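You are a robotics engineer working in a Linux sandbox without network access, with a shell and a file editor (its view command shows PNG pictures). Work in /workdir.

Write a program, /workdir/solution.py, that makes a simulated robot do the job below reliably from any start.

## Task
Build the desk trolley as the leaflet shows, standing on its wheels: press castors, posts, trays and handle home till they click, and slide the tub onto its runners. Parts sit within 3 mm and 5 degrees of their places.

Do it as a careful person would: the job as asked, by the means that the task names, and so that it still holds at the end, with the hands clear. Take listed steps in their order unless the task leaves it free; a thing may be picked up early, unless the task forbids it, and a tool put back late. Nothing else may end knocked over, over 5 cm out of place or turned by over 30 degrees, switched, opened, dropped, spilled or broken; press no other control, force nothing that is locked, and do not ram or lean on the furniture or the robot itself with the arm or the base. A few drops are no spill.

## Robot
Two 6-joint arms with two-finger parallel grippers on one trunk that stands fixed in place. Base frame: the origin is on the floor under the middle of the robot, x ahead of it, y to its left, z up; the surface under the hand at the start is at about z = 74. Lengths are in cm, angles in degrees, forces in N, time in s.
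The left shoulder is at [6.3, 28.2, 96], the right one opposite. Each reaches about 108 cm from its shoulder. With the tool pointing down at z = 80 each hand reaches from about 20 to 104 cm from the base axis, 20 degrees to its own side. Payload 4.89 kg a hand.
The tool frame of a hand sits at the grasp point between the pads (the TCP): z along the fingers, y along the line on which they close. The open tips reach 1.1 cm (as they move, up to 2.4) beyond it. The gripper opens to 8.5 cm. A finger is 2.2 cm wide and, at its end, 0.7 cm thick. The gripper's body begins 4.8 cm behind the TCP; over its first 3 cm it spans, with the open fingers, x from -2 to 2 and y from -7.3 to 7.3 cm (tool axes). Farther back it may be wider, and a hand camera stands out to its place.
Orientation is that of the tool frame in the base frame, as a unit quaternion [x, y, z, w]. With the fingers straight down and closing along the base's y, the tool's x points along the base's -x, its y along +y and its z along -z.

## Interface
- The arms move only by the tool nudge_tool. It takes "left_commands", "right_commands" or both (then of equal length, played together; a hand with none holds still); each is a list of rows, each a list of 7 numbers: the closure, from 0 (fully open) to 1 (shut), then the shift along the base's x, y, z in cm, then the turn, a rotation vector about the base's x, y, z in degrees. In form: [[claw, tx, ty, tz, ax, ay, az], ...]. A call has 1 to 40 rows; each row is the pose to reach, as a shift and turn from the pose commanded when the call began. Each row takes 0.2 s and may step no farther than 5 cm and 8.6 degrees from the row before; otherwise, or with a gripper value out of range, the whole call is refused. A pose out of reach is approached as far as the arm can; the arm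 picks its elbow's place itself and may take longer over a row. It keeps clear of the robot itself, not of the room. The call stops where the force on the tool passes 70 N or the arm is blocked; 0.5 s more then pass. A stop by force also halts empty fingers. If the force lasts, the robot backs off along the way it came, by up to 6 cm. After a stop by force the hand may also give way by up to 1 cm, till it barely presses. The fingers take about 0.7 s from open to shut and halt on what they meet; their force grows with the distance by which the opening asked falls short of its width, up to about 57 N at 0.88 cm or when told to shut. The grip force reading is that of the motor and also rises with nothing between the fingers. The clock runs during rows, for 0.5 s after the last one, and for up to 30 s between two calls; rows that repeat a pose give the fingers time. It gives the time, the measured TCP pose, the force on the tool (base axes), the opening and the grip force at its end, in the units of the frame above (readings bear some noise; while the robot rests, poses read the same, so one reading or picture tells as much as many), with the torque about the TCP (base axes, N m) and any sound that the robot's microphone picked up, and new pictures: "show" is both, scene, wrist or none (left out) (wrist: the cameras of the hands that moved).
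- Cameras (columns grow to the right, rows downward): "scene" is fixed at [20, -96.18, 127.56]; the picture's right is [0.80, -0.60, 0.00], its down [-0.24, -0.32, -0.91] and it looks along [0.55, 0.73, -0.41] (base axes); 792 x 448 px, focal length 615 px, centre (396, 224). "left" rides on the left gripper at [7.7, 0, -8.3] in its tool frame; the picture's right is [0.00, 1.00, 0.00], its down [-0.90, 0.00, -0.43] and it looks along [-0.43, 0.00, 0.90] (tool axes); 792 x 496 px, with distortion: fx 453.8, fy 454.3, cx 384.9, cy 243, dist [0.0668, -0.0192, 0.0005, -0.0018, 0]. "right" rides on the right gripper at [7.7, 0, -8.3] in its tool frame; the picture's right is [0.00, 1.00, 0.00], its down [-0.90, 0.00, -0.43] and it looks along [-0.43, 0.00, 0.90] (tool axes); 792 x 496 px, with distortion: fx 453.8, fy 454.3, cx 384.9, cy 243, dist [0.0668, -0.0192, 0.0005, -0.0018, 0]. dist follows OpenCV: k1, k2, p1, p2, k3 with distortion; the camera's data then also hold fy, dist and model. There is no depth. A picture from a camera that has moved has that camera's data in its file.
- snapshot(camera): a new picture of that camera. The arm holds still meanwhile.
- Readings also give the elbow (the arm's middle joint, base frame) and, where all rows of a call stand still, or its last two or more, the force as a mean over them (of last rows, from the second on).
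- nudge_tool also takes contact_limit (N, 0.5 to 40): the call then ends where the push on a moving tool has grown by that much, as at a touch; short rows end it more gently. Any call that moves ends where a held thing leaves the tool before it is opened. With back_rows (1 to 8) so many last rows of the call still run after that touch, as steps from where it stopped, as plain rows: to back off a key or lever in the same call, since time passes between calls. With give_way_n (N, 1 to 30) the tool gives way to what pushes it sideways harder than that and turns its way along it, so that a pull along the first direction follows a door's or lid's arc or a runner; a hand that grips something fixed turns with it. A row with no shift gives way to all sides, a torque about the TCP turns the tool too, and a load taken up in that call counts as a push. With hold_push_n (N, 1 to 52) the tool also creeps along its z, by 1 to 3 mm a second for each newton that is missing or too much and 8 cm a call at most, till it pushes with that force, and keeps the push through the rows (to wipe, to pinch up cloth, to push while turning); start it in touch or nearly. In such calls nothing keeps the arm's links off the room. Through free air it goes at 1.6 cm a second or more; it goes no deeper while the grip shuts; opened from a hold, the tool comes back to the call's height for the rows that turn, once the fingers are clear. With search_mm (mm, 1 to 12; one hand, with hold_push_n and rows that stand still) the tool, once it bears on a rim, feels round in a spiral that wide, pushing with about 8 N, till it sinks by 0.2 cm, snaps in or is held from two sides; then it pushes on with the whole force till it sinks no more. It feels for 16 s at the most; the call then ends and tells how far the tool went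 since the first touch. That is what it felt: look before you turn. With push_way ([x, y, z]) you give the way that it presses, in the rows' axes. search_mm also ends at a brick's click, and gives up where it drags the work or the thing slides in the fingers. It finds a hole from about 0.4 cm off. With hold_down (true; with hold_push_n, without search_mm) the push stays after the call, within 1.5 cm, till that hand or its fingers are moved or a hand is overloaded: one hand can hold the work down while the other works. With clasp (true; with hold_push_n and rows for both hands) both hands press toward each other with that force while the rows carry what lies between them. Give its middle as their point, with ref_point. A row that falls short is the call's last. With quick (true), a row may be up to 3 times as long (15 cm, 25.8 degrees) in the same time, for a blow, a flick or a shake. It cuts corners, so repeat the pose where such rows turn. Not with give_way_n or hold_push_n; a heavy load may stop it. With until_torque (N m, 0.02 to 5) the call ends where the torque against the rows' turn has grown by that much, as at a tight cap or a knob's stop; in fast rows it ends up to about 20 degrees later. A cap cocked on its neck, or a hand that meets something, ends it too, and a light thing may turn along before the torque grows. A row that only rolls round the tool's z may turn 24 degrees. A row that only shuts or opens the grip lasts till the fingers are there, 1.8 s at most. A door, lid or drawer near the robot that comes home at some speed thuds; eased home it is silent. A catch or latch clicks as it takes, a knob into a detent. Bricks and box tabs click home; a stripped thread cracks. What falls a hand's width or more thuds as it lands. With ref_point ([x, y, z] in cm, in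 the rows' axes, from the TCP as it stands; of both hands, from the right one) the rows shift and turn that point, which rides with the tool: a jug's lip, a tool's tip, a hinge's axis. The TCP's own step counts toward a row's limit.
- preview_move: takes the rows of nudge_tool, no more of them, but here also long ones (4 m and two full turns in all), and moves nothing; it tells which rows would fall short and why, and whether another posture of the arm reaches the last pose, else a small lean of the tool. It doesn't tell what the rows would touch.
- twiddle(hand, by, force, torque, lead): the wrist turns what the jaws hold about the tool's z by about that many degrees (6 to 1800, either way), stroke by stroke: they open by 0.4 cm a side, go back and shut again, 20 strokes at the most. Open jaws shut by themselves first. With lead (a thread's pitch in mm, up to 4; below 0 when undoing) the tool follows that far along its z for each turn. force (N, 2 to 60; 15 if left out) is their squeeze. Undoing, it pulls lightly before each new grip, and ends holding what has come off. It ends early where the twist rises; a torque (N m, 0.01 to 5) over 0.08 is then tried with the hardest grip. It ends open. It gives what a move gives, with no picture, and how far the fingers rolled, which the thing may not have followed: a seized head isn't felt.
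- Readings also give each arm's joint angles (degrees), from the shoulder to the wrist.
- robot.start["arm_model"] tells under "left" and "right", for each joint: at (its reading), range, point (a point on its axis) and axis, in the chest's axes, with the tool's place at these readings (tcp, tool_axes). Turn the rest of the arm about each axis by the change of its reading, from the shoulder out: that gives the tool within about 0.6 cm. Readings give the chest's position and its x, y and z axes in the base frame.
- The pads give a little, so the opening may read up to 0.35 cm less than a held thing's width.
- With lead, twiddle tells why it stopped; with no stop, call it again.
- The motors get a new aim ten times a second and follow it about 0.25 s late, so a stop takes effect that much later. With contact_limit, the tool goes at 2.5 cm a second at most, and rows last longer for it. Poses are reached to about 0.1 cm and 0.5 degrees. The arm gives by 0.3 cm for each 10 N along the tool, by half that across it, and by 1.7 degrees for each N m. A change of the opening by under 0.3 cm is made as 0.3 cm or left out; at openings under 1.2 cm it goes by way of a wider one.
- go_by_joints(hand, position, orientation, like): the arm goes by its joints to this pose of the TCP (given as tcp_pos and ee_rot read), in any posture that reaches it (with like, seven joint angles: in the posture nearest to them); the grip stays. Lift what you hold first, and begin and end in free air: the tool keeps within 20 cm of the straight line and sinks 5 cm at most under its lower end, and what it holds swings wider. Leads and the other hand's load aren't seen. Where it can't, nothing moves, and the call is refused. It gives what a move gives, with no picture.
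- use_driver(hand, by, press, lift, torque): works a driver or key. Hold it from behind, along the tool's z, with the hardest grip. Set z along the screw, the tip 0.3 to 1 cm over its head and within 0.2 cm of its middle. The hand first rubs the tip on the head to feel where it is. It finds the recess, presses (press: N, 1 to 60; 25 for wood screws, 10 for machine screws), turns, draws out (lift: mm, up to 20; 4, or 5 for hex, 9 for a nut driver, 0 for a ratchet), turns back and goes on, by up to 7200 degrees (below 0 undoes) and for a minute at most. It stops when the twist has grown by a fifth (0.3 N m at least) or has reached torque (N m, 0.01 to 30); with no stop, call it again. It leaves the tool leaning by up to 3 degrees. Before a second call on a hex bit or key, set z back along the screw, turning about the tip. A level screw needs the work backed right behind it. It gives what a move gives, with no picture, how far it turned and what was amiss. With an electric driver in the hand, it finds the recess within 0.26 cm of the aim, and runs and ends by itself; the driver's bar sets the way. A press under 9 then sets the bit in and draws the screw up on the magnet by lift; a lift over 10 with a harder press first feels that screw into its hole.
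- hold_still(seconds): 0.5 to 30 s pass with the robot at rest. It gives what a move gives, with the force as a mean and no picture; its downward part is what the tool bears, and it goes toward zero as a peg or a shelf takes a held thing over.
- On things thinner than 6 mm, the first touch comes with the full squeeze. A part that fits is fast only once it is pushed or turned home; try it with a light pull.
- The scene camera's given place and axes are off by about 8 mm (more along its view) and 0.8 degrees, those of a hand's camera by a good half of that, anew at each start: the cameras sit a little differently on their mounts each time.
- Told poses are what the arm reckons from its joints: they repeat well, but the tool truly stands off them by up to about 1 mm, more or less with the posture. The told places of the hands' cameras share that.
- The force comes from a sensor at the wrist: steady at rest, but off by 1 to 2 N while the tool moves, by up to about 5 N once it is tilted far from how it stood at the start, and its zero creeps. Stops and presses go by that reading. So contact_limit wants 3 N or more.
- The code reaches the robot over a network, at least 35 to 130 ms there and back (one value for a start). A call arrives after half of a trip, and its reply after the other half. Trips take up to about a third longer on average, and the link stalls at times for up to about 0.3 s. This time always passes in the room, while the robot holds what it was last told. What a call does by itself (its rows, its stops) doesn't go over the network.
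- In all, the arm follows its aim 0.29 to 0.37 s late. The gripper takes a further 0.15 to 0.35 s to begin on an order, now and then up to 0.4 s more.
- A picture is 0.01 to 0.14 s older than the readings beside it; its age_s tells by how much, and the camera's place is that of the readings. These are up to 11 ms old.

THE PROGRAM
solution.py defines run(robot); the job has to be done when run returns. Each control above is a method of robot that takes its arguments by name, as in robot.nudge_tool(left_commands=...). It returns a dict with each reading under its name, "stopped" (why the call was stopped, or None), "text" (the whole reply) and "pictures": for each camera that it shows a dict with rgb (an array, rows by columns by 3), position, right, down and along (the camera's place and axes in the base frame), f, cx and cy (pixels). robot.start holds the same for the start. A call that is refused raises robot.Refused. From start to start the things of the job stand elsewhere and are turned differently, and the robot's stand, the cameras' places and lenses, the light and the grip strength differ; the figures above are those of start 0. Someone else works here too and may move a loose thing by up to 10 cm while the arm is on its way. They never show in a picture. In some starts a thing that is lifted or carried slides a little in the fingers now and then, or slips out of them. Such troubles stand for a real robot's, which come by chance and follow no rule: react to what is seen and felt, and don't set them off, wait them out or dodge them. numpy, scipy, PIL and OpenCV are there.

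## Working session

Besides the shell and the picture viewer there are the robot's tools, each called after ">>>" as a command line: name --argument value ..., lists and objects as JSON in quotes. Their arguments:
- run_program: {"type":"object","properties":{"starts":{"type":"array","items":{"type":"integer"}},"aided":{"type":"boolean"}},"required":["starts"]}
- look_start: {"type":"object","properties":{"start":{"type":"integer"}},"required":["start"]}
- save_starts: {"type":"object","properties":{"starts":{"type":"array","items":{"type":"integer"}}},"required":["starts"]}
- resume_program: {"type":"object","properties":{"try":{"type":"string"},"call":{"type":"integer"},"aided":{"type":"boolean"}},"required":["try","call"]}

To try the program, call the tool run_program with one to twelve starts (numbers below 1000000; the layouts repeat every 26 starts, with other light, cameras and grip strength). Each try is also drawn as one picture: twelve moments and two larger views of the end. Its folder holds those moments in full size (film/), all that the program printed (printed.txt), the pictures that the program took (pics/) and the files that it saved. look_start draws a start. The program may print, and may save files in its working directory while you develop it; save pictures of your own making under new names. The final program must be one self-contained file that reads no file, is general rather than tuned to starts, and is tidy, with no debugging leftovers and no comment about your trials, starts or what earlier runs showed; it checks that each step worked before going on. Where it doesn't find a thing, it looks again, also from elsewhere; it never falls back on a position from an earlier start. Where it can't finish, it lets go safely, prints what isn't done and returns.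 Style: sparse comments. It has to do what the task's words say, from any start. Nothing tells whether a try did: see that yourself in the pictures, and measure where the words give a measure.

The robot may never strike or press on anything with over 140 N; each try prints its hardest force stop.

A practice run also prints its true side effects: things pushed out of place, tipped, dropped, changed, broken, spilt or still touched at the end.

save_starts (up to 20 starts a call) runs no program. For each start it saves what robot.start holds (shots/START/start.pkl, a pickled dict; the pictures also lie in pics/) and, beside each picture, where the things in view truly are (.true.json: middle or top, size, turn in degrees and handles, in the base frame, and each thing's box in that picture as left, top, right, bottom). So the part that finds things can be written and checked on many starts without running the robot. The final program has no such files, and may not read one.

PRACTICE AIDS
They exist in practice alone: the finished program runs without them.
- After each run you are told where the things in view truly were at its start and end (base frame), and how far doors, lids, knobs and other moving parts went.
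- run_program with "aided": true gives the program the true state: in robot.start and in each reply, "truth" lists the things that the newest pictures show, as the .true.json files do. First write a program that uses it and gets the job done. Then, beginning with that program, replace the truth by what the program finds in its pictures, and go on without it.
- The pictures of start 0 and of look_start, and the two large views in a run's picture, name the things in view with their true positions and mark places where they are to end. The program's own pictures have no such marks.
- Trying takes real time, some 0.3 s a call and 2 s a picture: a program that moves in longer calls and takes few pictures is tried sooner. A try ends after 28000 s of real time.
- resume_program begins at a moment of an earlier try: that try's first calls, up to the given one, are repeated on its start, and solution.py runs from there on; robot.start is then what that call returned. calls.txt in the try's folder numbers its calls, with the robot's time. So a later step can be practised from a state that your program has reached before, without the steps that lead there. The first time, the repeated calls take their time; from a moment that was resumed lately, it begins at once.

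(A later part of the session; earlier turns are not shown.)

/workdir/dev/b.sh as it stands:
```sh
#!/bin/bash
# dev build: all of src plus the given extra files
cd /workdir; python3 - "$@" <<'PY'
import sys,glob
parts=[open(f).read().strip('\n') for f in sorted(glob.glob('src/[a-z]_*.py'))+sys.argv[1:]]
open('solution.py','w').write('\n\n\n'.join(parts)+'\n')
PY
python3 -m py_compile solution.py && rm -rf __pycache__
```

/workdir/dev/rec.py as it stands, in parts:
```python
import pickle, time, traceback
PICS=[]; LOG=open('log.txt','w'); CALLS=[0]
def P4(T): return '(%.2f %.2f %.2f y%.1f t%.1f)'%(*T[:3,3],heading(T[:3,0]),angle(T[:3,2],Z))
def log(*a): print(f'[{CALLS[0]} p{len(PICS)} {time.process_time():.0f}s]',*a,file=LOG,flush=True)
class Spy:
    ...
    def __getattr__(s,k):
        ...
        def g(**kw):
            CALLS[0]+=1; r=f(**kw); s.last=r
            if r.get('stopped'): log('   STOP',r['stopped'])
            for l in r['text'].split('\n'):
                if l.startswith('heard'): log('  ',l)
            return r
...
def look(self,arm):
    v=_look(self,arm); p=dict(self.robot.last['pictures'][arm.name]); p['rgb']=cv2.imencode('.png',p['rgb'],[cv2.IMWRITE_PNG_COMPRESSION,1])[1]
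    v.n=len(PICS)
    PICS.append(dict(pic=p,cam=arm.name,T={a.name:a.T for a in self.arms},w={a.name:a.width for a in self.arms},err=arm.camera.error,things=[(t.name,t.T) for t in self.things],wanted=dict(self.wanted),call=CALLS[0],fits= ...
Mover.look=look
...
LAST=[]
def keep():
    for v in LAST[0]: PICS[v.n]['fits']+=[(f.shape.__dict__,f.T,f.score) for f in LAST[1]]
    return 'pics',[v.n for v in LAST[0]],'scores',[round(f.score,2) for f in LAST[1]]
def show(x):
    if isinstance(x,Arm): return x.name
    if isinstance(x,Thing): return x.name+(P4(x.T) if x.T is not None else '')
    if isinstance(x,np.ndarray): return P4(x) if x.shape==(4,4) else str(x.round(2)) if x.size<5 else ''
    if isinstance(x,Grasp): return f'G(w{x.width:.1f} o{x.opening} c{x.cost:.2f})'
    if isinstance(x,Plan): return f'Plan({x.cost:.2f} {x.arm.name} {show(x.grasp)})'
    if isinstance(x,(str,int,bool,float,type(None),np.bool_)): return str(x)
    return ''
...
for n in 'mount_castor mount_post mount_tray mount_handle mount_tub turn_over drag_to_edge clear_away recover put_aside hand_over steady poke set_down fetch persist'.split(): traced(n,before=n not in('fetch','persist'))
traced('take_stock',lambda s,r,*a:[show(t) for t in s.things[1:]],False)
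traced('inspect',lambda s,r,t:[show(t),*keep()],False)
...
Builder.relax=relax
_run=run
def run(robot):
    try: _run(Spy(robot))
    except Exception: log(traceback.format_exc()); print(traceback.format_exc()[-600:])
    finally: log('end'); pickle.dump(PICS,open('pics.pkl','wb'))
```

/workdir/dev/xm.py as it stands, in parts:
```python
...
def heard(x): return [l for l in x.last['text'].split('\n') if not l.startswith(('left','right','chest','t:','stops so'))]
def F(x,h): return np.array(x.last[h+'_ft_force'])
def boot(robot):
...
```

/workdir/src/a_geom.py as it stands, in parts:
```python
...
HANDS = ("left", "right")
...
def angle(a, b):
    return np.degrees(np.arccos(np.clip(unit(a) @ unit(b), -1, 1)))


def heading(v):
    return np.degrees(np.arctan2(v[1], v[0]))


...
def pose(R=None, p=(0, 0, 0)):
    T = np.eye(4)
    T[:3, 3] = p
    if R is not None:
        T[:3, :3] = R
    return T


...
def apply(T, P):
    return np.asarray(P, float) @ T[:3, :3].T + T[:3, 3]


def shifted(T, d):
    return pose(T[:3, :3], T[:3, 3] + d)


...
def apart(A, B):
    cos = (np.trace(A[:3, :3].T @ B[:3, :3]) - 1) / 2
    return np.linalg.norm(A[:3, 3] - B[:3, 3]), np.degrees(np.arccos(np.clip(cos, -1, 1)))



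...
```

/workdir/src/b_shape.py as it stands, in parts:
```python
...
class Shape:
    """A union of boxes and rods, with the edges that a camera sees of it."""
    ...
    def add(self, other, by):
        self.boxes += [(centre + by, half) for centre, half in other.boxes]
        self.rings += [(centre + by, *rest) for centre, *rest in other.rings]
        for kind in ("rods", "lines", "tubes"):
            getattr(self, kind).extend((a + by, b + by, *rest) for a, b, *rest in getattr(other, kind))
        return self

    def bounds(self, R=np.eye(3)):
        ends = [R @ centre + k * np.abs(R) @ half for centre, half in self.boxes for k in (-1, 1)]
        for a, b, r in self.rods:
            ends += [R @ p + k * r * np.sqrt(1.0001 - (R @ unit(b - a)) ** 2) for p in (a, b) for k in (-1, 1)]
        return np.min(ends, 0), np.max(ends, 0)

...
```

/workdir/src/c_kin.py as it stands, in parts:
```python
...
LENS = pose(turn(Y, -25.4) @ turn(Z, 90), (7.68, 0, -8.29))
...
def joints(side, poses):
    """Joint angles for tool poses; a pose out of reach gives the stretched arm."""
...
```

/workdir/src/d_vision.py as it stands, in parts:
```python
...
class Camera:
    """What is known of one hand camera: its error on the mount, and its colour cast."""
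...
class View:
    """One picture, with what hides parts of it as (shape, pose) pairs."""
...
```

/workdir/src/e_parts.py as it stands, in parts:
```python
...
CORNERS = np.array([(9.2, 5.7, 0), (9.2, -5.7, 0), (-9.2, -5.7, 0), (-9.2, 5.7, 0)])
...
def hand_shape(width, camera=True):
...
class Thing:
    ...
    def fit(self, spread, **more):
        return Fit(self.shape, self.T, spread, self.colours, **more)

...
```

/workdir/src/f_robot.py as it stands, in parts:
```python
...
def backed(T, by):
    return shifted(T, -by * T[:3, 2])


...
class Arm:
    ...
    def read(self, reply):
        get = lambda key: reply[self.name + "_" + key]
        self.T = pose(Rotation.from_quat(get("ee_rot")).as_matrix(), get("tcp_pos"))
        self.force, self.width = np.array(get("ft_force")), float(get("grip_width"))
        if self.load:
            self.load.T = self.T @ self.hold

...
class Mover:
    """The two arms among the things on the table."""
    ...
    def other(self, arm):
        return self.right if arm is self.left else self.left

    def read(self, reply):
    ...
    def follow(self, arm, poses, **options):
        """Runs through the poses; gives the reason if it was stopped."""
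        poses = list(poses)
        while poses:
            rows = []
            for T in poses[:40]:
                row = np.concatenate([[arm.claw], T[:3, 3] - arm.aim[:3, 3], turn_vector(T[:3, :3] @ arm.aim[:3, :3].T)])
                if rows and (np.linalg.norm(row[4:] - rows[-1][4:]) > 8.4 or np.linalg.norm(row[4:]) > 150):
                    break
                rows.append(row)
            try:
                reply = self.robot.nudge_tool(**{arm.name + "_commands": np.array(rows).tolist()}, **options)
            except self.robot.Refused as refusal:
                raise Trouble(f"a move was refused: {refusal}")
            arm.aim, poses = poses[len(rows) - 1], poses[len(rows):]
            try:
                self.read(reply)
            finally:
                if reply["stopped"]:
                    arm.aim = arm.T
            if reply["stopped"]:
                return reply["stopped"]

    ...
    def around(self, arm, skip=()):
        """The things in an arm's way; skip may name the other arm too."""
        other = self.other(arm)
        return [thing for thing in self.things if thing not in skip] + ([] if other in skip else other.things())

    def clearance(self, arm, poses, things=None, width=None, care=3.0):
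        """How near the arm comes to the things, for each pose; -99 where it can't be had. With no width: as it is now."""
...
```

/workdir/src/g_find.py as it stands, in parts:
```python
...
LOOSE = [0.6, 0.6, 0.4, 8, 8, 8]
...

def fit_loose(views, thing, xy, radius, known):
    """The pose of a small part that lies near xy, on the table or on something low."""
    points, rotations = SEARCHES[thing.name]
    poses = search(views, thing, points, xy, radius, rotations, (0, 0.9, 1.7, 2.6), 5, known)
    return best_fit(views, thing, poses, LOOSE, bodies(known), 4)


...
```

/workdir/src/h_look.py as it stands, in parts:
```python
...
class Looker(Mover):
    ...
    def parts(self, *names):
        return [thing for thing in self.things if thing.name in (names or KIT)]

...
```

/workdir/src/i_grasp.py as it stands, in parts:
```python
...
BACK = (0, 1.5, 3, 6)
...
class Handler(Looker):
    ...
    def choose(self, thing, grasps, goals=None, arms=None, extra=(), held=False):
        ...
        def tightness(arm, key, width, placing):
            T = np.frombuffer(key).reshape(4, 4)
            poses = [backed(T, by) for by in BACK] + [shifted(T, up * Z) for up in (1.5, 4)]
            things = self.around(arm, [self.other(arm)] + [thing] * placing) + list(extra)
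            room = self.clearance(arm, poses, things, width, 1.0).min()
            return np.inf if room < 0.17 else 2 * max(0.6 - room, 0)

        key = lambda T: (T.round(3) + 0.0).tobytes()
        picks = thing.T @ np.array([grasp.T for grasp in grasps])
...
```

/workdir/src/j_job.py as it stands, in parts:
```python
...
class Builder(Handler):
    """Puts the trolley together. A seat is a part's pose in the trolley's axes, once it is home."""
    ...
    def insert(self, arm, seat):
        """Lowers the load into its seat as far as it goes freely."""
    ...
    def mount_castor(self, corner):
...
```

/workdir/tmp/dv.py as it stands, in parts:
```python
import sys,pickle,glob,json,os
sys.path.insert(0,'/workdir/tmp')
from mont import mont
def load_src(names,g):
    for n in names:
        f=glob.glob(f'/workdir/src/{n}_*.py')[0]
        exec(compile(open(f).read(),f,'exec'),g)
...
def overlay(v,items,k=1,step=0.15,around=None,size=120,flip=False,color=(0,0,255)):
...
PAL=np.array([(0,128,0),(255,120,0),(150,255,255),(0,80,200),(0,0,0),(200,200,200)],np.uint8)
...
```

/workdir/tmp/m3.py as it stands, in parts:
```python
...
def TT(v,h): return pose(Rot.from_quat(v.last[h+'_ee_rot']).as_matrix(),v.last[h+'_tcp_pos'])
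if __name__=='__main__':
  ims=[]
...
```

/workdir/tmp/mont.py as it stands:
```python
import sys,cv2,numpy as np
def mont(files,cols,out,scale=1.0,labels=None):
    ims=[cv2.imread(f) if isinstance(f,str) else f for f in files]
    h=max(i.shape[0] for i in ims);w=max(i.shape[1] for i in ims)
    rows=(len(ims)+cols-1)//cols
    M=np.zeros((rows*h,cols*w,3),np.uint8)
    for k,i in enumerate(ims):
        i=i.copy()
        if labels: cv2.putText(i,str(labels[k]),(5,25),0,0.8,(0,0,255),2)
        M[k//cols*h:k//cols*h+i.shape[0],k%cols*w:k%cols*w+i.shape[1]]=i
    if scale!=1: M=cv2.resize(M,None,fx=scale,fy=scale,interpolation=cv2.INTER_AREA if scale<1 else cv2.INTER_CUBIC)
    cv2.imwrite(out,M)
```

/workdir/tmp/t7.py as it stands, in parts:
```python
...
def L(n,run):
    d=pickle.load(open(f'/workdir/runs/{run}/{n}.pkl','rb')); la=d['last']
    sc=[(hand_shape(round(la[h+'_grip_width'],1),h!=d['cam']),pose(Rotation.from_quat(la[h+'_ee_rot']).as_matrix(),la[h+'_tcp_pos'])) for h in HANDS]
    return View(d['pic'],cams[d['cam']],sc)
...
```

```bash
cd /workdir; head -70 runs/033_start0/log.txt | cut -c1-250
```

```text
[55 p26 16s]    take_stock -> leaflet(93.83 -10.37 74.00 y-6.0 t28.0) base(81.41 -11.53 76.54 y90.0 t180.0) shelf(92.48 26.93 74.09 y154.0 t0.2) top(93.78 -50.80 75.10 y162.0 t0.1) tub(68.10 -46.77 74.02 y89.5 t0.0) holder(66.82 25.64 74.01 y87.8 t0.
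[55 p26 16s] mount_castor [-9.2  5.7  0. ]
[62 p29 18s]    inspect -> castor(84.08 -33.18 74.95 y143.5 t52.2) pics [28, 27, 26] scores [np.float64(0.73)]
[69 p30 18s]    approach -> right castor(84.04 -33.11 74.93 y143.4 t52.0) G(w2.7 o4.2 c-0.00) tool (82.06 -31.59 76.92 y-36.9 t175.9) pics [29] scores [np.float64(0.78)]
[71 p30 18s]    seize -> 2.69
[78 p32 18s]    measure -> castor(87.03 -20.61 81.30 y-45.5 t0.3) base(81.39 -11.43 76.55 y90.0 t180.0) hold [1.94 0.02 2.99] swing -22.9 pics [30, 31] scores [np.float64(0.55), np.float64(0.8)]
[87 p32 18s]    insert -> [-0.08  0.01  0.17] [-0.4  0.3  0.5] tool (87.33 -20.97 81.59 y135.5 t154.3)
[91 p32 18s]    heard: snap
[91 p32 18s]    relax (87.39 -21.01 81.42 y135.3 t153.6) [-3.8 -3.5 19.9] True
[94 p32 18s] mount_castor [-9.2 -5.7  0. ]
[100 p35 19s]    inspect -> castor(69.11 -17.81 74.97 y-3.0 t51.5) pics [33, 32, 34] scores [np.float64(0.78)]
[106 p36 20s]    approach -> right castor(69.26 -17.85 74.92 y-3.0 t51.6) G(w2.7 o4.2 c-0.00) tool (71.76 -18.07 77.03 y176.0 t176.1) pics [35] scores [np.float64(0.6)]
[108 p36 20s]    seize -> 2.69
[115 p38 20s]    measure -> castor(75.65 -20.64 81.33 y-135.7 t0.2) base(81.37 -11.43 76.59 y89.4 t180.0) hold [ 1.78 -0.06  3.1 ] swing -24.9 pics [36, 37] scores [np.float64(0.56), np.float64(0.58)]
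[124 p38 20s]    insert -> [0.02 0.05 0.16] [ 0.5  0.1 -0.2] tool (75.43 -20.76 81.64 y45.0 t154.9)
[127 p38 20s]    heard: snap
[127 p38 20s]    relax (75.48 -20.73 81.42 y45.0 t155.0) [-1.9  0.6 17.2] True
[130 p38 20s] mount_castor [9.2 5.7 0. ]
[138 p41 21s]    inspect -> castor(63.66 -16.51 75.02 y-51.1 t53.1) pics [39, 38, 40] scores [np.float64(0.65)]
[144 p42 21s]    approach -> right castor(63.76 -16.41 75.03 y-50.5 t53.0) G(w2.7 o4.2 c-0.00) tool (65.62 -18.21 77.03 y133.1 t174.3) pics [41] scores [np.float64(0.59)]
[146 p42 21s]    seize -> 2.69
[154 p44 22s]    measure -> castor(87.13 -2.22 81.39 y44.3 t1.2) base(81.46 -11.32 76.61 y89.6 t179.9) hold [1.73 0.11 3.1 ] swing -25.9 pics [42, 43] scores [np.float64(0.6), np.float64(0.67)]
[163 p44 22s]    insert -> [0.04 0.03 0.1 ] [ 0.3  0.  -0.2] tool (87.50 -1.99 81.59 y-134.7 t155.2)
[168 p44 22s]    heard: snap
[168 p44 22s]    relax (87.61 -1.99 81.45 y-134.7 t154.1) [-0.9 -0.3 24.6] True
[171 p44 22s] mount_castor [ 9.2 -5.7  0. ]
[179 p47 23s]    inspect -> castor(65.81 -22.94 74.88 y-4.9 t51.5) pics [46, 45, 44] scores [np.float64(0.65)]
[187 p48 23s]    approach -> left castor(65.80 -22.86 74.91 y-5.3 t51.7) G(w2.7 o4.2 c0.60) tool (67.86 -22.98 78.00 y-5.3 t172.3) pics [47] scores [np.float64(0.8)]
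[189 p48 23s]    seize -> 2.69
[197 p50 24s]    measure -> castor(75.85 -2.14 81.41 y135.2 t0.5) base(81.61 -11.45 76.58 y89.7 t180.0) hold [ 0.21 -0.08  4.92] swing -11.8 pics [48, 49] scores [np.float64(0.58), np.float64(0.64)]
[206 p50 24s]    insert -> [0.04 0.06 0.07] [-0.1 -0.1  0.4] tool (74.70 -0.78 82.53 y133.8 t155.2)
[210 p50 24s]    heard: snap
[210 p50 24s]    relax (74.75 -0.78 82.37 y133.9 t154.3) [-2.1  2.8 21.2] True
[213 p50 24s] turn_over
[213 p50 25s] drag_to_edge
[221 p51 25s]    approach -> right base(81.59 -11.35 76.52 y89.4 t180.0) G(w6.0 o6.0 c0.00) tool (81.61 -11.31 79.06 y89.2 t179.9) pics [50] scores [np.float64(0.9)]
[229 p52 25s]    locate_trolley -> base(63.00 -11.32 76.56 y89.9 t180.0) pics [51] scores [np.float64(0.96)]
[229 p52 26s] drag_to_edge
[237 p53 26s]    approach -> left base(63.12 -11.40 76.52 y89.9 t180.0) G(w6.0 o6.0 c0.00) tool (63.09 -11.45 79.05 y89.8 t180.0) pics [52] scores [np.float64(0.89)]
[244 p54 26s]    locate_trolley -> base(62.77 -11.29 76.54 y89.9 t180.0) pics [53] scores [np.float64(0.96)]
[244 p54 26s] drag_to_edge
[250 p55 27s]    approach -> left base(62.81 -11.35 76.53 y89.9 t180.0) G(w6.0 o6.0 c0.00) tool (62.84 -11.44 79.03 y89.5 t179.7) pics [54] scores [np.float64(0.91)]
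[257 p56 27s]    locate_trolley -> base(62.82 -11.32 76.59 y89.9 t180.0) pics [55] scores [np.float64(0.95)]
[257 p56 27s] drag_to_edge
[263 p57 28s]    approach -> left base(62.78 -11.31 76.53 y89.8 t180.0) G(w6.0 o6.0 c0.00) tool (62.82 -11.39 79.03 y89.6 t179.7) pics [56] scores [np.float64(0.89)]
[270 p58 28s]    locate_trolley -> base(62.83 -11.30 76.58 y89.9 t180.0) pics [57] scores [np.float64(0.95)]
[270 p58 28s] !! turn_over the base can't be turned over pics [57] scores [np.float64(0.95)]
[270 p58 28s] recover
[298 p70 31s]    take_stock -> leaflet(93.83 -10.37 74.00 y-6.0 t28.0) base(62.73 -11.27 76.65 y89.9 t180.0) shelf(92.50 26.93 74.00 y154.0 t0.1) top(93.79 -50.80 75.09 y162.1 t0.1) tub(68.12 -46.80 74.02 y89.5 t0.4) holder(66.82 25.64 74.03 y87.8 t0
[298 p70 31s] turn_over
[298 p70 32s] drag_to_edge
[305 p71 32s]    approach -> left base(62.77 -11.32 76.53 y89.9 t180.0) G(w6.0 o6.0 c0.00) tool (62.74 -11.28 79.03 y90.2 t179.5) pics [70] scores [np.float64(0.91)]
[312 p72 32s]    locate_trolley -> base(62.71 -11.41 76.56 y89.8 t180.0) pics [71] scores [np.float64(0.96)]
[312 p72 33s] drag_to_edge
[318 p73 33s]    approach -> left base(62.78 -11.34 76.52 y89.9 t180.0) G(w6.0 o6.0 c0.00) tool (62.77 -11.27 79.02 y89.8 t179.7) pics [72] scores [np.float64(0.9)]
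[325 p74 33s]    locate_trolley -> base(62.76 -11.32 76.56 y89.8 t180.0) pics [73] scores [np.float64(0.96)]
[325 p74 33s] drag_to_edge
[331 p75 34s]    approach -> left base(62.78 -11.31 76.55 y89.9 t180.0) G(w6.0 o6.0 c0.00) tool (62.73 -11.36 79.05 y89.8 t179.9) pics [74] scores [np.float64(0.9)]
[339 p76 34s]    locate_trolley -> base(62.72 -11.42 76.57 y89.8 t180.0) pics [75] scores [np.float64(0.96)]
[339 p76 34s] drag_to_edge
[346 p77 34s]    approach -> left base(62.76 -11.33 76.55 y89.9 t180.0) G(w6.0 o6.0 c0.00) tool (62.78 -11.36 79.03 y90.2 t179.9) pics [76] scores [np.float64(0.89)]
[354 p78 34s]    locate_trolley -> base(62.75 -11.43 76.55 y89.9 t180.0) pics [77] scores [np.float64(0.96)]
[354 p78 34s] !! turn_over the base can't be turned over pics [77] scores [np.float64(0.96)]
[354 p78 34s] recover
[381 p90 38s]    take_stock -> leaflet(93.83 -10.37 74.00 y-6.0 t28.0) base(62.73 -11.31 76.63 y89.9 t180.0) shelf(92.49 26.94 73.99 y154.0 t0.1) top(93.80 -50.82 75.07 y162.0 t0.2) tub(68.12 -46.80 74.02 y89.5 t0.3) holder(66.83 25.66 74.04 y87.8 t0
[381 p90 38s] turn_over
[381 p90 39s] drag_to_edge
[388 p91 39s]    approach -> left base(62.78 -11.37 76.52 y89.9 t180.0) G(w6.0 o6.0 c0.00) tool (62.79 -11.36 79.03 y90.2 t179.5) pics [90] scores [np.float64(0.89)]
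[395 p92 39s]    locate_trolley -> base(62.63 -11.38 76.58 y89.9 t180.0) pics [91] scores [np.float64(0.95)]
[395 p92 39s] drag_to_edge
```

```bash
cd /workdir; python3 - <<'E'
p='src/i_grasp.py'; s=open(p).read()
s=s.replace('''            poses = [backed(T, by) for by in BACK] + [shifted(T, up * Z) for up in (1.5, 4)]
            things = self.around(arm, [self.other(arm)] + [thing] * placing) + list(extra)
            room = self.clearance(arm, poses, things, width, 1.0).min()
            return np.inf if room < 0.17 else 2 * max(0.6 - room, 0)
''','''            poses = [backed(T, by) for by in BACK] + [shifted(T, up * Z) for up in (1.5, 4)]
            room = self.clearance(arm, poses, self.around(arm, [self.other(arm), thing]) + list(extra), width, 1.0).min()
            if room > 0 and not placing:
                room = min(room, self.clearance(arm, poses[:len(BACK)], [thing], width, 1.0).min())
            return np.inf if room < 0.17 else 2 * max(0.6 - room, 0)
''')
open(p,'w').write(s)
p='dev/rec.py'; s=open(p).read()
s=s.replace("_run=run\n",'''STATES={}; STEP=[0]; RESUME=None
def dump(s):
    return dict(step=STEP[0],wanted=dict(s.wanted),things=[{k:(dict(v.__dict__) if k=='shape' else v) for k,v in t.__dict__.items() if k!='crate'} for t in s.things],
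                arms=[(a.camera.error,a.camera.cast,a.claw,a.T,a.width) for a in s.arms])
def restore(s,d):
    s.wanted=dict(d['wanted']); s.things=[]
    for t in d['things']:
        sh=Shape(); sh.__dict__.update(t['shape']); th=Thing(t['name'],sh); th.__dict__.update({k:v for k,v in t.items() if k!='shape'}); s.things.append(th)
    s.table,s.leaflet,s.trolley=s.things[:3]; s.holders=s.parts('holder')
    for a,(e,c,claw,T,w) in zip(s.arms,d['arms']): a.camera.error,a.camera.cast,a.claw,a.T,a.aim,a.width=e,c,claw,T,T,w
_persist=Builder.persist; _calibrate=Builder.calibrate; SKIP=[0]
def persist(self,step,*a):
    STEP[0]+=1
    if STEP[0]<SKIP[0]: return
    STATES[CALLS[0]]=dump(self); log('== step',STEP[0]); return _persist(self,step,*a)
def calibrate(self):
    if not RESUME: return _calibrate(self)
    d=pickle.load(open(f'/workdir/runs/{RESUME[0]}/states.pkl','rb'))[RESUME[1]]; restore(self,d); SKIP[0]=d['step']; CALLS[0]=RESUME[1]
Builder.persist=persist; Builder.calibrate=calibrate
_run=run
''')
s=s.replace("pickle.dump(PICS,open('pics.pkl','wb'))","pickle.dump(PICS,open('pics.pkl','wb')); pickle.dump(STATES,open('states.pkl','wb'))")
s=s.replace("[round(f.score,2) for f in LAST[1]]","[round(float(f.score),2) for f in LAST[1]]")
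s=s.replace("[show(t) for t in s.things[1:]]","[show(t) for t in s.things[2:] if t.name!='holder' and not (t.name=='post' and t.T[2,2]>0.99)]+[len(s.holders),len(s.parts('post'))]")
open(p,'w').write(s)
E
cat > dev/r.sh <<'E'
#!/bin/bash
# build for resume: r.sh RUN CALL
cd /workdir; echo "RESUME=('$1',$2)" > /tmp/res.py; dev/b.sh dev/rec.py /tmp/res.py
E
chmod +x dev/r.sh; dev/b.sh dev/rec.py; head -3 runs/033_start0/calls.txt | cut -c1-200; sed -n '213,215p' runs/033_start0/calls.txt | cut -c1-200
```

```text
1 1.7 s nudge_tool
2 3.6 s nudge_tool
3 3.7 s snapshot
213 360.0 s nudge_tool
214 362.5 s nudge_tool
215 367.8 s nudge_tool
```

>>> run_program --starts '[0]'

```text
start 0: the program ran to its end; ended at 904 s after 526 calls; force stops 0; side effects: dt post8 is still touched; picture: runs/034_start0/film.png
truly, at the start (base frame, cm): desk trolley base middle [81.5, -11.5, 75.3], turned -90.0 degrees; small hanging tub middle [68.2, -46.8, 75.8], turned -91.0 degrees; small castor middle [65.5, -22.8, 74.7], turned -5.0 degrees; small castor middle [68.9, -17.8, 74.7], turned -5.0 degrees; small castor middle [84.4, -33.4, 74.7], turned 143.0 degrees; small castor middle [63.6, -16.3, 74.7], turned -46.0 degrees; short post middle [64.3, 33.3, 79.5], turned -92.0 degrees; short post middle [64.1, 28.3, 79.5], turned -92.0 degrees; short post middle [63.9, 23.3, 79.5], turned -92.0 degrees; short post middle [63.7, 18.3, 79.5], turned -92.0 degrees; desk trolley shelf middle [92.6, 27.0, 75.3], turned -26.0 degrees; desk trolley top middle [93.9, -50.8, 75.8], turned 162.0 degrees; small push handle middle [74.6, 7.1, 78.3], turned -94.0 degrees; short post middle [69.7, 33.1, 79.5], turned -92.0 degrees; short post middle [69.5, 28.1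, 79.5], turned -92.0 degrees; short post middle [69.3, 23.1, 79.5], turned -92.0 degrees
truly, at the end (base frame, cm): desk trolley base middle [80.5, -4.7, 80.4], turned 76.0 degrees; small hanging tub middle [68.2, -46.8, 75.8], turned -91.0 degrees; small castor middle [72.7, -12.3, 78.2], turned -149.0 degrees; small castor middle [77.1, 5.6, 78.2], turned 128.0 degrees; short post middle [64.3, 33.3, 79.5], turned -92.0 degrees; short post middle [64.1, 28.3, 79.5], turned -92.0 degrees; short post middle [63.9, 23.3, 79.5], turned -92.0 degrees; short post middle [63.7, 18.3, 79.5], turned -92.0 degrees; desk trolley shelf middle [92.6, 27.0, 75.3], turned -26.0 degrees; desk trolley top middle [93.9, -50.8, 75.8], turned 162.0 degrees; small push handle middle [75.0, 8.6, 78.3], turned -85.0 degrees; short post middle [69.7, 33.1, 79.5], turned -92.0 degrees; short post middle [69.5, 28.1, 79.5], turned -92.0 degrees; short post middle [83.8, -15.1, 85.4], turned -48.0 degrees; short post middle [77.3, 17.9, 82.8], turned -92.0 degrees; handle block middle [74.9, 9.8, 74.9], turned -85.0 degrees
there is no free way for the arm; looking again
the post or the trolley is not where it was; looking again
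the post has to be gripped another way; looking again
the post has to be gripped another way; looking again
the post has to be gripped another way; looking again
the post has to be gripped another way; looking again
the post has to be gripped another way; giving up
not finished: the post has to be gripped another way
```

```bash
cd /workdir; sed -n '/turn_over/,$p' runs/034_start0/log.txt | head -48 | cut -c1-260
```

```text
[247 p62 33s] turn_over
[247 p62 33s] drag_to_edge
[255 p63 33s]    approach -> right base(81.75 -11.39 76.54 y90.3 t179.9) G(w6.0 o6.0 c0.00) tool (81.81 -11.35 79.09 y90.3 t179.6) pics [62] scores [0.9]
[264 p64 34s]    locate_trolley -> base(63.14 -11.37 76.58 y89.9 t180.0) pics [63] scores [0.95]
[271 p65 34s]    approach -> left base(63.22 -11.45 76.48 y90.2 t179.9) G(w2.5 o4.6 c0.00) tool (56.69 -11.53 75.13 y-90.0 t89.5) pics [64] scores [0.78]
[273 p65 34s]    seize -> 2.52
[274 p65 34s] set_down left (70.90 -11.37 79.08 y-90.0 t0.0)
[280 p65 34s]    relax (64.44 -11.35 80.37 y90.1 t90.7) [-0.3  2.5  4.1] True
[285 p66 34s]    locate_trolley -> base(70.88 -11.50 79.05 y-89.8 t0.1) pics [65] scores [0.85]
[285 p66 34s] == step 6
[285 p66 34s] mount_post [9.2 5.7 0. ] 0
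[292 p67 35s]    approach -> left post(69.36 23.31 75.83 y-0.1 t0.7) G(w2.0 o3.6 c0.17) tool (69.30 23.27 83.17 y75.0 t160.6) pics [66] scores [0.79]
[294 p67 35s]    seize -> 1.97
[302 p69 35s]    measure -> post(76.63 -20.88 85.13 y60.6 t1.0) base(70.87 -11.45 79.08 y-89.8 t0.1) hold [ 2.33 -0.05  6.95]  pics [67, 68] scores [0.61, 0.85]
[306 p69 35s]    STOP stopped in row 9 (left hand): the force on the tool changed by as much as was asked; the commanded pose now lies on the row's line, as far along as the tool got
[312 p71 36s] !! measure the post or the trolley is not where it was pics [69, 70] scores [0.65, 0.29]
[312 p71 36s] recover
[312 p71 36s] put_aside left
[312 p71 36s] set_down left (83.37 -14.96 75.16 y44.9 t0.7)
[314 p71 36s]    heard: snap
[316 p71 36s]    STOP stopped in row 3 (left hand): the force on the tool changed by as much as was asked; the commanded pose now lies on the row's line, as far along as the tool got
[316 p71 36s]    relax (83.68 -15.09 89.01 y119.6 t160.3) [-0.4  1.   2.5] True
[348 p83 44s]    take_stock -> base(92.50 26.99 76.61 y154.0 t180.0) top(93.79 -50.79 75.13 y162.0 t0.1) tub(68.14 -46.76 74.10 y89.5 t0.2) handle(74.73 8.26 75.69 y-100.3 t7.1) shelf(92.50 27.00 76.62 y154.0 t180.0) 3 8
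[348 p83 44s] mount_post [9.2 5.7 0. ] 0
[355 p84 47s]    approach -> left post(68.85 18.09 75.82 y1.2 t0.2) G(w2.0 o3.6 c0.00) tool (68.89 18.00 83.13 y151.2 t150.6) pics [83] scores [0.73]
[357 p84 47s]    seize -> 1.99
[358 p84 47s] !! fetch the post has to be gripped another way pics [83] scores [0.73]
[358 p84 47s] recover
[358 p84 47s] put_aside left
[358 p84 47s] set_down left (77.39 18.01 75.16 y1.2 t0.2)
[360 p84 47s]    relax (77.42 17.95 82.53 y151.1 t150.5) [0.1 0.4 2.4] True
[390 p96 52s]    take_stock -> base(92.48 27.02 76.63 y154.1 t180.0) top(93.80 -50.79 75.12 y162.1 t0.2) tub(68.12 -46.78 74.10 y89.5 t0.3) handle(74.75 8.25 75.61 y-99.9 t9.2) 3 8
[390 p96 52s] mount_post [9.2 5.7 0. ] 0
[397 p97 54s]    approach -> left post(77.63 18.10 75.24 y3.2 t0.3) G(w2.0 o3.6 c0.00) tool (77.62 17.98 82.59 y78.4 t150.3) pics [96] scores [0.76]
[399 p97 54s]    seize -> 1.97
[400 p97 54s] !! fetch the post has to be gripped another way pics [96] scores [0.76]
[400 p97 54s] recover
[400 p97 54s] put_aside left
[400 p97 55s] set_down left (77.41 18.02 75.16 y3.2 t0.3)
[402 p97 55s]    relax (77.40 17.90 82.60 y78.4 t150.4) [ 0.3 -0.7  2.5] True
[432 p109 64s]    take_stock -> base(92.56 26.98 76.53 y154.1 t180.0) top(93.79 -50.79 75.10 y162.0 t0.2) tub(68.11 -46.79 73.93 y89.5 t0.5) shelf(92.48 27.00 74.02 y154.1 t0.0) 3 8
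[432 p109 64s] mount_post [9.2 5.7 0. ] 0
[439 p110 66s]    approach -> left post(77.32 18.08 75.37 y-0.7 t0.6) G(w2.0 o3.6 c0.00) tool (77.31 18.04 82.76 y74.3 t150.9) pics [109] scores [0.65]
[441 p110 66s]    seize -> 1.97
[442 p110 66s] !! fetch the post has to be gripped another way pics [109] scores [0.65]
[442 p110 66s] recover
[442 p110 66s] put_aside left
[442 p110 66s] set_down left (77.41 18.04 75.16 y-0.7 t0.6)
```

View /workdir/runs/034_start0/film.png

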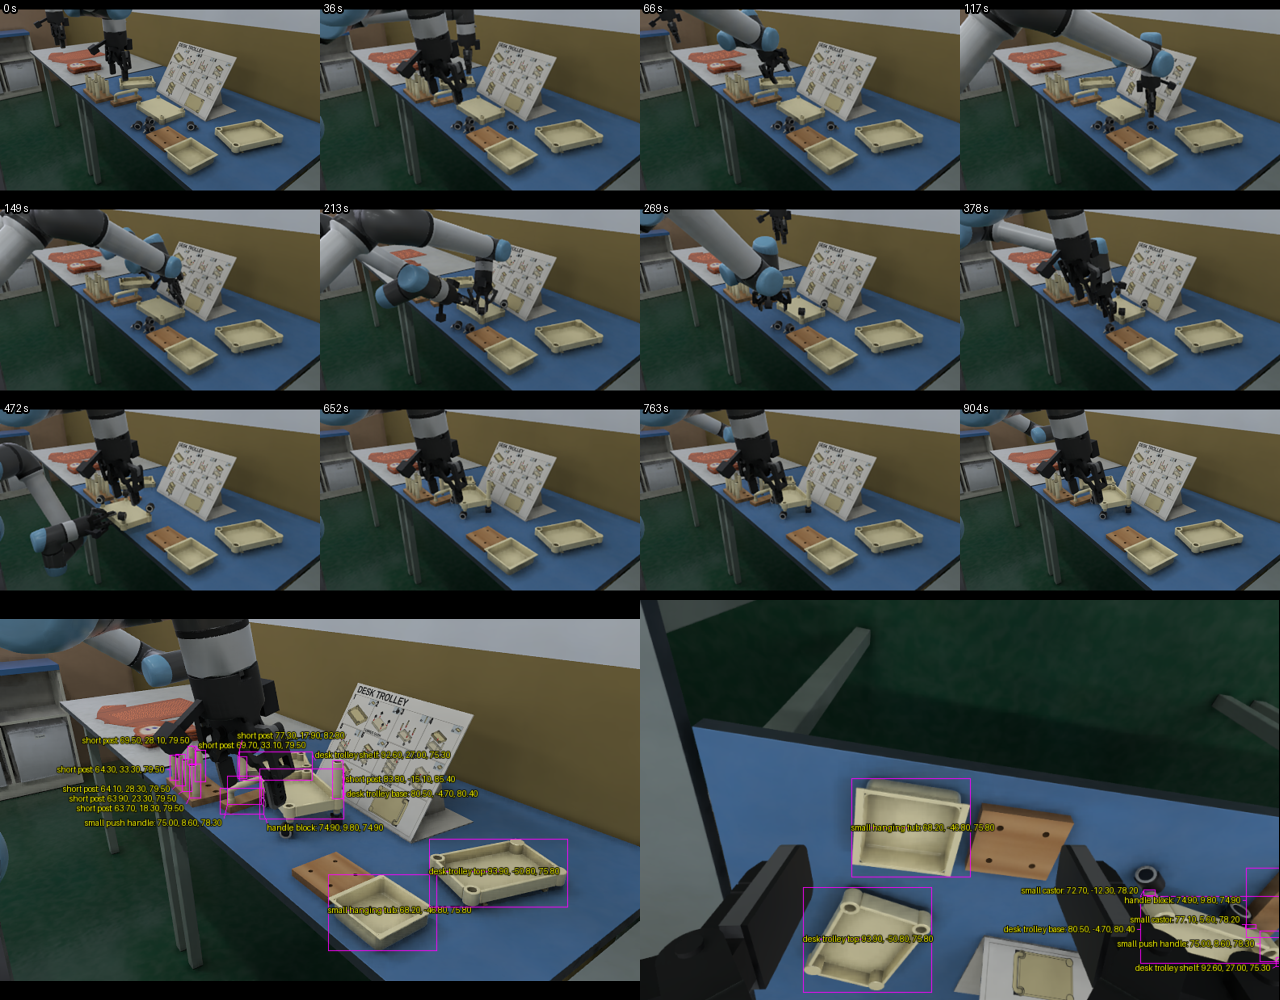

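```bash
cd /workdir; cat > tmp/pv.py <<'E'
#!/usr/bin/env python3
"""pv.py RUN n n n [-k zoom] [-c cols] [-raw] [-z size]: logged pictures with their fits -> tmp/a.png"""
import sys; sys.path.insert(0,'/workdir/tmp')
from dv import *
load_src('abcdefghij',globals())
def P4(T): return '(%.2f %.2f %.2f y%.1f t%.1f)'%(*T[:3,3],heading(T[:3,0]),angle(T[:3,2],Z))
def mkshape(d):
    s=Shape(); s.__dict__.update(d); return s
_c={}
def pics(run):
    if run not in _c: _c[run]=pickle.load(open(glob.glob(f'/workdir/runs/{run}*/pics.pkl')[0],'rb'))
    return _c[run]
def view(run,n,cam=None):
    d=pics(run)[n]; p=dict(d['pic']); p['rgb']=cv2.imdecode(p['rgb'],1); h=d['cam']; o='left' if h=='right' else 'right'
    if cam is None: cam=Camera(); cam.error=d['err']; cam.cast=d.get('cast')
    v=View(p,cam,[(hand_shape(round(max(d['w'][h],0),1),False),d['T'][h]),(hand_shape(round(max(d['w'][o],0),1)),d['T'][o])]); v.d=d; v.n=n
    return v
def builder(run,call):
    class R: pass
    d=pickle.load(open(glob.glob(f'/workdir/runs/{run}*/states.pkl')[0],'rb'))[call]
    s=Builder.__new__(Builder); s.left,s.right=s.arms=[Arm(h) for h in HANDS]; s.random=np.random.default_rng(1); s.snapped=False
    s.wanted=dict(d['wanted']); s.things=[]
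    for t in d['things']:
        th=Thing(t['name'],mkshape(t['shape'])); th.__dict__.update({k:v for k,v in t.items() if k!='shape'}); s.things.append(th)
    s.table,s.leaflet,s.trolley=s.things[:3]; s.holders=s.parts('holder')
    for a,(e,c,claw,T,w) in zip(s.arms,d['arms']): a.camera.error,a.camera.cast,a.claw,a.T,a.aim,a.width=e,c,claw,T,T,w
    return s
if __name__=='__main__':
    a=sys.argv[1:]; opt=lambda k,d: float(a.pop(a.index(k)+1)) if k in a else d
    k,c,z,sc=opt('-k',1),opt('-c',2),opt('-z',0),opt('-s',1); ims=[]; ns=[int(x) for x in a[1:] if x.isdigit()]
    for n in ns:
        v=view(a[0],n); fits=[] if '-raw' in a else [(mkshape(s),T) for s,T,_ in v.d['fits'][-2:]]
        mid=lambda f: apply(f[1],np.mean(f[0].bounds(),0))
        if '-lab' in a: v.image=PAL[v.label][...,::-1].astype(np.float32)/1.15
        ims.append(overlay(v,fits,k,0.15,mid((mkshape(v.d['fits'][-2:][0][0]),v.d['fits'][-2:][0][1])) if z else None,z,flip=True))
    mont(ims,int(c),'/workdir/tmp/a.png',sc,labels=ns)
E
python3 tmp/pv.py 034 67 68 69 70 -s 0.9; sed -n '303,314p' runs/034_start0/calls.txt
```

```text
303 526.6 s nudge_tool
304 527.7 s nudge_tool
305 528.8 s nudge_tool
306 531.2 s nudge_tool
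307 532.3 s nudge_tool
308 533.4 s nudge_tool
309 534.5 s hold_still
310 534.5 s snapshot
311 535.8 s nudge_tool
312 535.8 s snapshot
313 537.9 s nudge_tool
314 539.4 s nudge_tool
```

View /workdir/tmp/a.png

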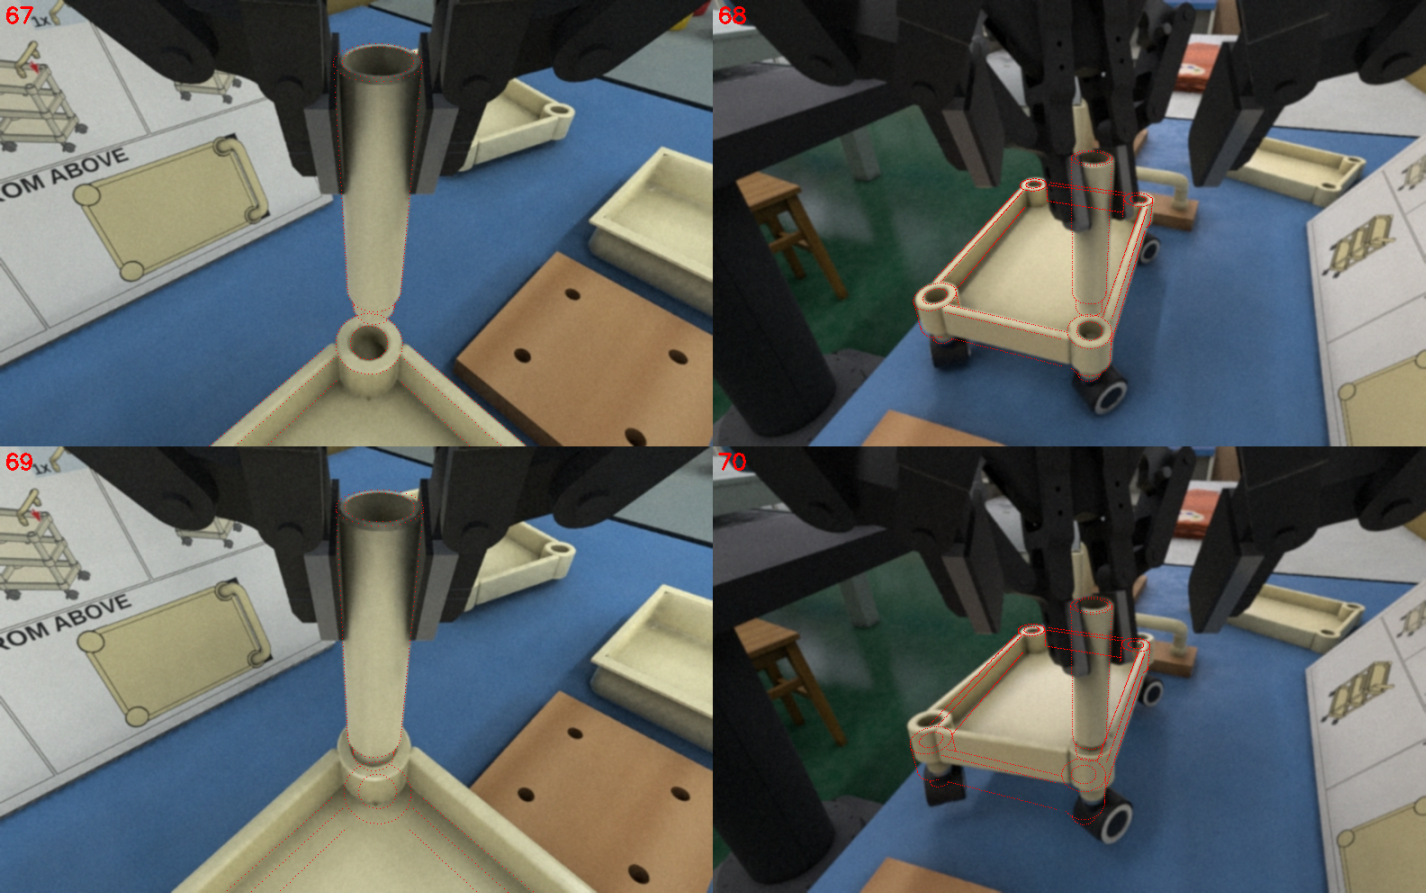

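```bash
cd /workdir; grep -n -B8 -A8 '!! .*no free way' runs/034_start0/log.txt | cut -c1-220; grep -h 'insert ->' runs/034_start0/log.txt; ls runs/034_start0
```

```text
14-[105 p36 23s]    approach -> right castor(69.23 -17.85 74.96 y-3.5 t52.0) G(w2.7 o4.2 c-0.00) tool (71.72 -17.96 77.01 y176.5 t175.9) pics [35] scores [0.64]
15-[107 p36 23s]    seize -> 2.69
16-[114 p38 24s]    measure -> castor(75.60 -20.69 81.39 y-134.9 t0.5) base(81.57 -11.37 76.62 y89.5 t179.9) hold [ 1.72 -0.07  3.14] swing -21.3 pics [36, 37] scores [0.59, 0.57]
17-[123 p38 24s]    insert -> [0.07 0.02 0.21] [0.6 1.2 0.2] tool (75.74 -20.70 81.74 y44.9 t154.5)
18-[126 p38 24s]    heard: snap
19-[126 p38 24s]    relax (75.77 -20.68 81.51 y44.8 t154.5) [-2.1  0.9 17.9] True
20-[129 p38 24s] == step 3
21-[129 p38 24s] mount_castor [9.2 5.7 0. ]
22:[131 p38 24s] !! inspect there is no free way for the arm pics [36, 37] scores [0.59, 0.57]
23-[131 p38 24s] recover
24-[160 p50 28s]    take_stock -> base(81.68 -11.25 76.54 y90.2 t179.9) shelf(92.43 27.03 74.09 y154.1 t0.6) top(93.79 -50.79 75.12 y162.1 t0.1) tub(68.14 -46.79 74.08 y89.5 t0.4) handle(74.56 8.34 75.89 y-94.3 t0.4) cas
25-[160 p50 28s] mount_castor [9.2 5.7 0. ]
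26-[168 p53 30s]    inspect -> castor(63.74 -16.49 75.01 y-46.3 t52.2) pics [52, 50, 51] scores [0.76]
27-[176 p54 30s]    approach -> right castor(63.73 -16.52 74.93 y-46.4 t52.3) G(w2.7 o4.2 c-0.00) tool (65.44 -18.36 76.94 y133.6 t175.6) pics [53] scores [0.73]
28-[178 p54 30s]    seize -> 2.71
29-[184 p56 30s]    measure -> castor(87.41 -1.97 81.35 y44.4 t1.4) base(81.69 -11.28 76.62 y90.2 t179.8) hold [1.68 0.07 3.06] swing -23.8 pics [54, 55] scores [0.58, 0.67]
30-[193 p56 30s]    insert -> [-0.01  0.04  0.22] [-0.2  0.   0. ] tool (87.53 -1.87 81.66 y-133.6 t154.8)
[87 p32 22s]    insert -> [-0.01  0.    0.2 ] [ 0.4 -1.1  0.2] tool (87.42 -20.99 81.73 y134.0 t155.4)
[123 p38 24s]    insert -> [0.07 0.02 0.21] [0.6 1.2 0.2] tool (75.74 -20.70 81.74 y44.9 t154.5)
[193 p56 30s]    insert -> [-0.01  0.04  0.22] [-0.2  0.   0. ] tool (87.53 -1.87 81.66 y-133.6 t154.8)
[239 p62 33s]    insert -> [0.02 0.1  0.23] [0.2 0.  0.6] tool (74.56 -0.83 82.60 y135.4 t154.7)
calls.txt
film
film.png
log.txt
pics
pics.pkl
printed.txt
solution.py
states.pkl
```

```bash
cd /workdir; cat > tmp/dry.py <<'E'
"""Planning-only robot: moves as told, sees everything as believed."""
from pv import *
import pv, time
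G=pv.__dict__
class Fake:
    Refused=KeyError
    def __init__(s,b): s.b=b; s.calls=0; s.rows=0; s.st={a.name:[a.T.copy(),a.width] for a in b.arms}
    def reply(s):
        r=dict(text='heard: snap',stopped=None); s.calls+=1
        for h,(T,w) in s.st.items():
            r[h+'_ee_rot']=Rotation.from_matrix(T[:3,:3]).as_quat(); r[h+'_tcp_pos']=T[:3,3]; r[h+'_ft_force']=[0,0,0]; r[h+'_grip_width']=w
        return r
    def hold_still(s,**k): return s.reply()
    def nudge_tool(s,**k):
        for a in s.b.arms:
            if a.name+'_commands' in k:
                rows=np.array(k[a.name+'_commands']); row=rows[-1]; T=s.st[a.name][0]; s.rows+=len(rows)
                assert np.linalg.norm(np.diff(np.vstack([np.zeros(7),rows]),axis=0)[:,1:4],axis=1).max()<5
                s.st[a.name]=[pose(Rotation.from_rotvec(np.radians(row[4:])).as_matrix()@T[:3,:3],T[:3,3]+row[1:4]),a.grasp.width if a.grasp and row[0]==1 else 8.5*(1-row[0])]
        return s.reply()
class V:
    def __init__(s,arm): s.eye=(arm.T@LENS)[:3,3]; s.camera=arm.camera
def fake_adjust(views,fits,*a,**k):
    for f in fits: f.score=1
    return fits[0]
G['confirm']=lambda *a,**k: True
G['adjust']=fake_adjust
G['fit_loose']=lambda views,thing,*a: fake_adjust(views,[thing.fit(LOOSE)])
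Mover.look=lambda s,arm: V(arm)
def dry(b): b.robot=Fake(b); return b
E
cat > tmp/t8.py <<'E'
from dry import *
b=dry(builder('034',129))
_r=Mover.route
def route(s,arm,goal,things):
    r=_r(s,arm,goal,things); print(arm.name,P4(arm.aim),joints(arm.side,[arm.aim]).round(),'->',P4(goal),joints(arm.side,[goal]).round(),s.clearance(arm,[arm.aim,goal],things),None if r[0] is None else len(r[0])); return r
Mover.route=route
b.mount_castor(CORNERS[0])
E
cd tmp; python3 t8.py 2>&1 | tail -12
```

```text
right (77.67 -18.83 86.95 y44.8 t154.0) [[ 12.  58.  42.  77. 104. 150.]] -> (67.12 -17.52 84.46 y173.0 t169.6) [[  9.  36.  85. 111.  87.  16.]] [3. 3.] 2
left (65.10 -24.20 88.39 y-161.7 t125.3) [[ 52.  63.  54. 143. 140.  58.]] -> (46.00 46.00 104.00 y170.0 t170.0) [[-29. -20. 124. 112.  84. -39.]] [3. 3.] 1
right (77.67 -18.83 86.95 y44.8 t154.0) [[ 12.  58.  42.  77. 104. 150.]] -> (67.12 -17.52 84.46 y173.0 t169.6) [[  9.  36.  85. 111.  87.  16.]] [3. 3.] 2
right (67.12 -17.52 84.46 y173.0 t169.6) [[  9.  36.  85. 111.  87.  16.]] -> (67.45 -21.10 83.47 y-52.0 t142.4) [[  -3.   41.   81.   95.   63. -138.]] [3. 3.] 1
right (67.12 -17.52 84.46 y173.0 t169.6) [[  9.  36.  85. 111.  87.  16.]] -> (67.45 -21.10 83.47 y-52.0 t142.4) [[  -3.   41.   81.   95.   63. -138.]] [3. 3.] 1
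right (67.45 -21.10 83.47 y-52.0 t142.4) [[  -3.   41.   81.   95.   63. -138.]] -> (59.81 -19.13 83.47 y-157.0 t142.4) [[  5.  28. 132. 196.  79. -14.]] [3. 3.] 1
right (67.45 -21.10 83.47 y-52.0 t142.4) [[  -3.   41.   81.   95.   63. -138.]] -> (59.81 -19.13 83.47 y-157.0 t142.4) [[  5.  28. 132. 196.  79. -14.]] [3. 3.] 1
right (59.81 -19.13 83.47 y-157.0 t142.4) [[  5.  28. 132. 196.  79. -14.]] -> (65.65 -18.67 83.03 y133.5 t175.9) [[  8.  32.  97. 127.  86.  54.]] [3. 3.] 1
right (59.81 -19.13 83.47 y-157.0 t142.4) [[  5.  28. 132. 196.  79. -14.]] -> (65.65 -18.67 83.03 y133.5 t175.9) [[  8.  32.  97. 127.  86.  54.]] [3. 3.] 1
right (65.42 -18.31 81.04 y133.5 t175.9) [[  8.  34.  98. 130.  86.  55.]] -> (87.59 -1.98 84.94 y-135.5 t155.1) [[ 14.  56.  59. 137.  78. -28.]] [3.    2.286] 3
right (65.42 -18.31 81.04 y133.5 t175.9) [[  8.  34.  98. 130.  86.  55.]] -> (87.59 -1.98 84.94 y-135.5 t155.1) [[ 14.  56.  59. 137.  78. -28.]] [3.    2.286] 3
left (46.00 46.00 104.00 y170.0 t170.0) [[-29. -20. 124. 112.  84. -39.]] -> (90.07 8.66 88.38 y76.6 t125.4) [[   0.   71.   25.   79.   37. -112.]] [3. 3.] 1
```

```bash
cd /workdir; sed -n '128,137p' runs/034_start0/calls.txt; python3 - <<'E'
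p='dev/rec.py'; s=open(p).read()
s=s.replace("STATES={};",'''_travel=Builder.travel
def travel(self,arm,goal,*a):
    A=arm.aim
    try: _travel(self,arm,goal,*a)
    except Trouble: log('   travel',arm.name,P4(A),'->',P4(goal),self.clearance(arm,[A,goal]).round(2),'other',P4(self.other(arm).T)); STATES['t%d'%CALLS[0]]=dump(self),goal; raise
    if apart(arm.T,goal)[0]>0.3 or apart(arm.T,goal)[1]>1.5: log('   SHORT',arm.name,P4(A),'->',P4(goal),'at',P4(arm.T),'other',P4(self.other(arm).T))
Builder.travel=travel
STATES={};''')
s=s.replace("if r.get('stopped'): log('   STOP',r['stopped'])","""if r.get('stopped'): h='left' if 'left_commands' in kw else 'right'; log('   STOP',r['stopped'][:75],r[h+'_tcp_pos'],r[h+'_ft_force'])
            for l in r['text'].split('\\n')[:3]:
                if k=='nudge_tool' and not r.get('stopped') and not l.startswith(('t:','left_','right_','heard')) and l not in SEEN: SEEN.add(l); log('   TEXT',l[:200])""")
s=s.replace("PICS=[];","SEEN=set(); PICS=[];").replace("err=arm.camera.error,","err=arm.camera.error,cast=arm.camera.cast,")
open(p,'w').write(s)
E
```

```text
128 218.9 s nudge_tool
129 220.4 s nudge_tool
130 221.9 s nudge_tool
131 222.9 s hold_still
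132 223.8 s nudge_tool
133 224.9 s hold_still
134 227.2 s nudge_tool
135 232.5 s nudge_tool
136 233.6 s nudge_tool
137 233.7 s snapshot
```

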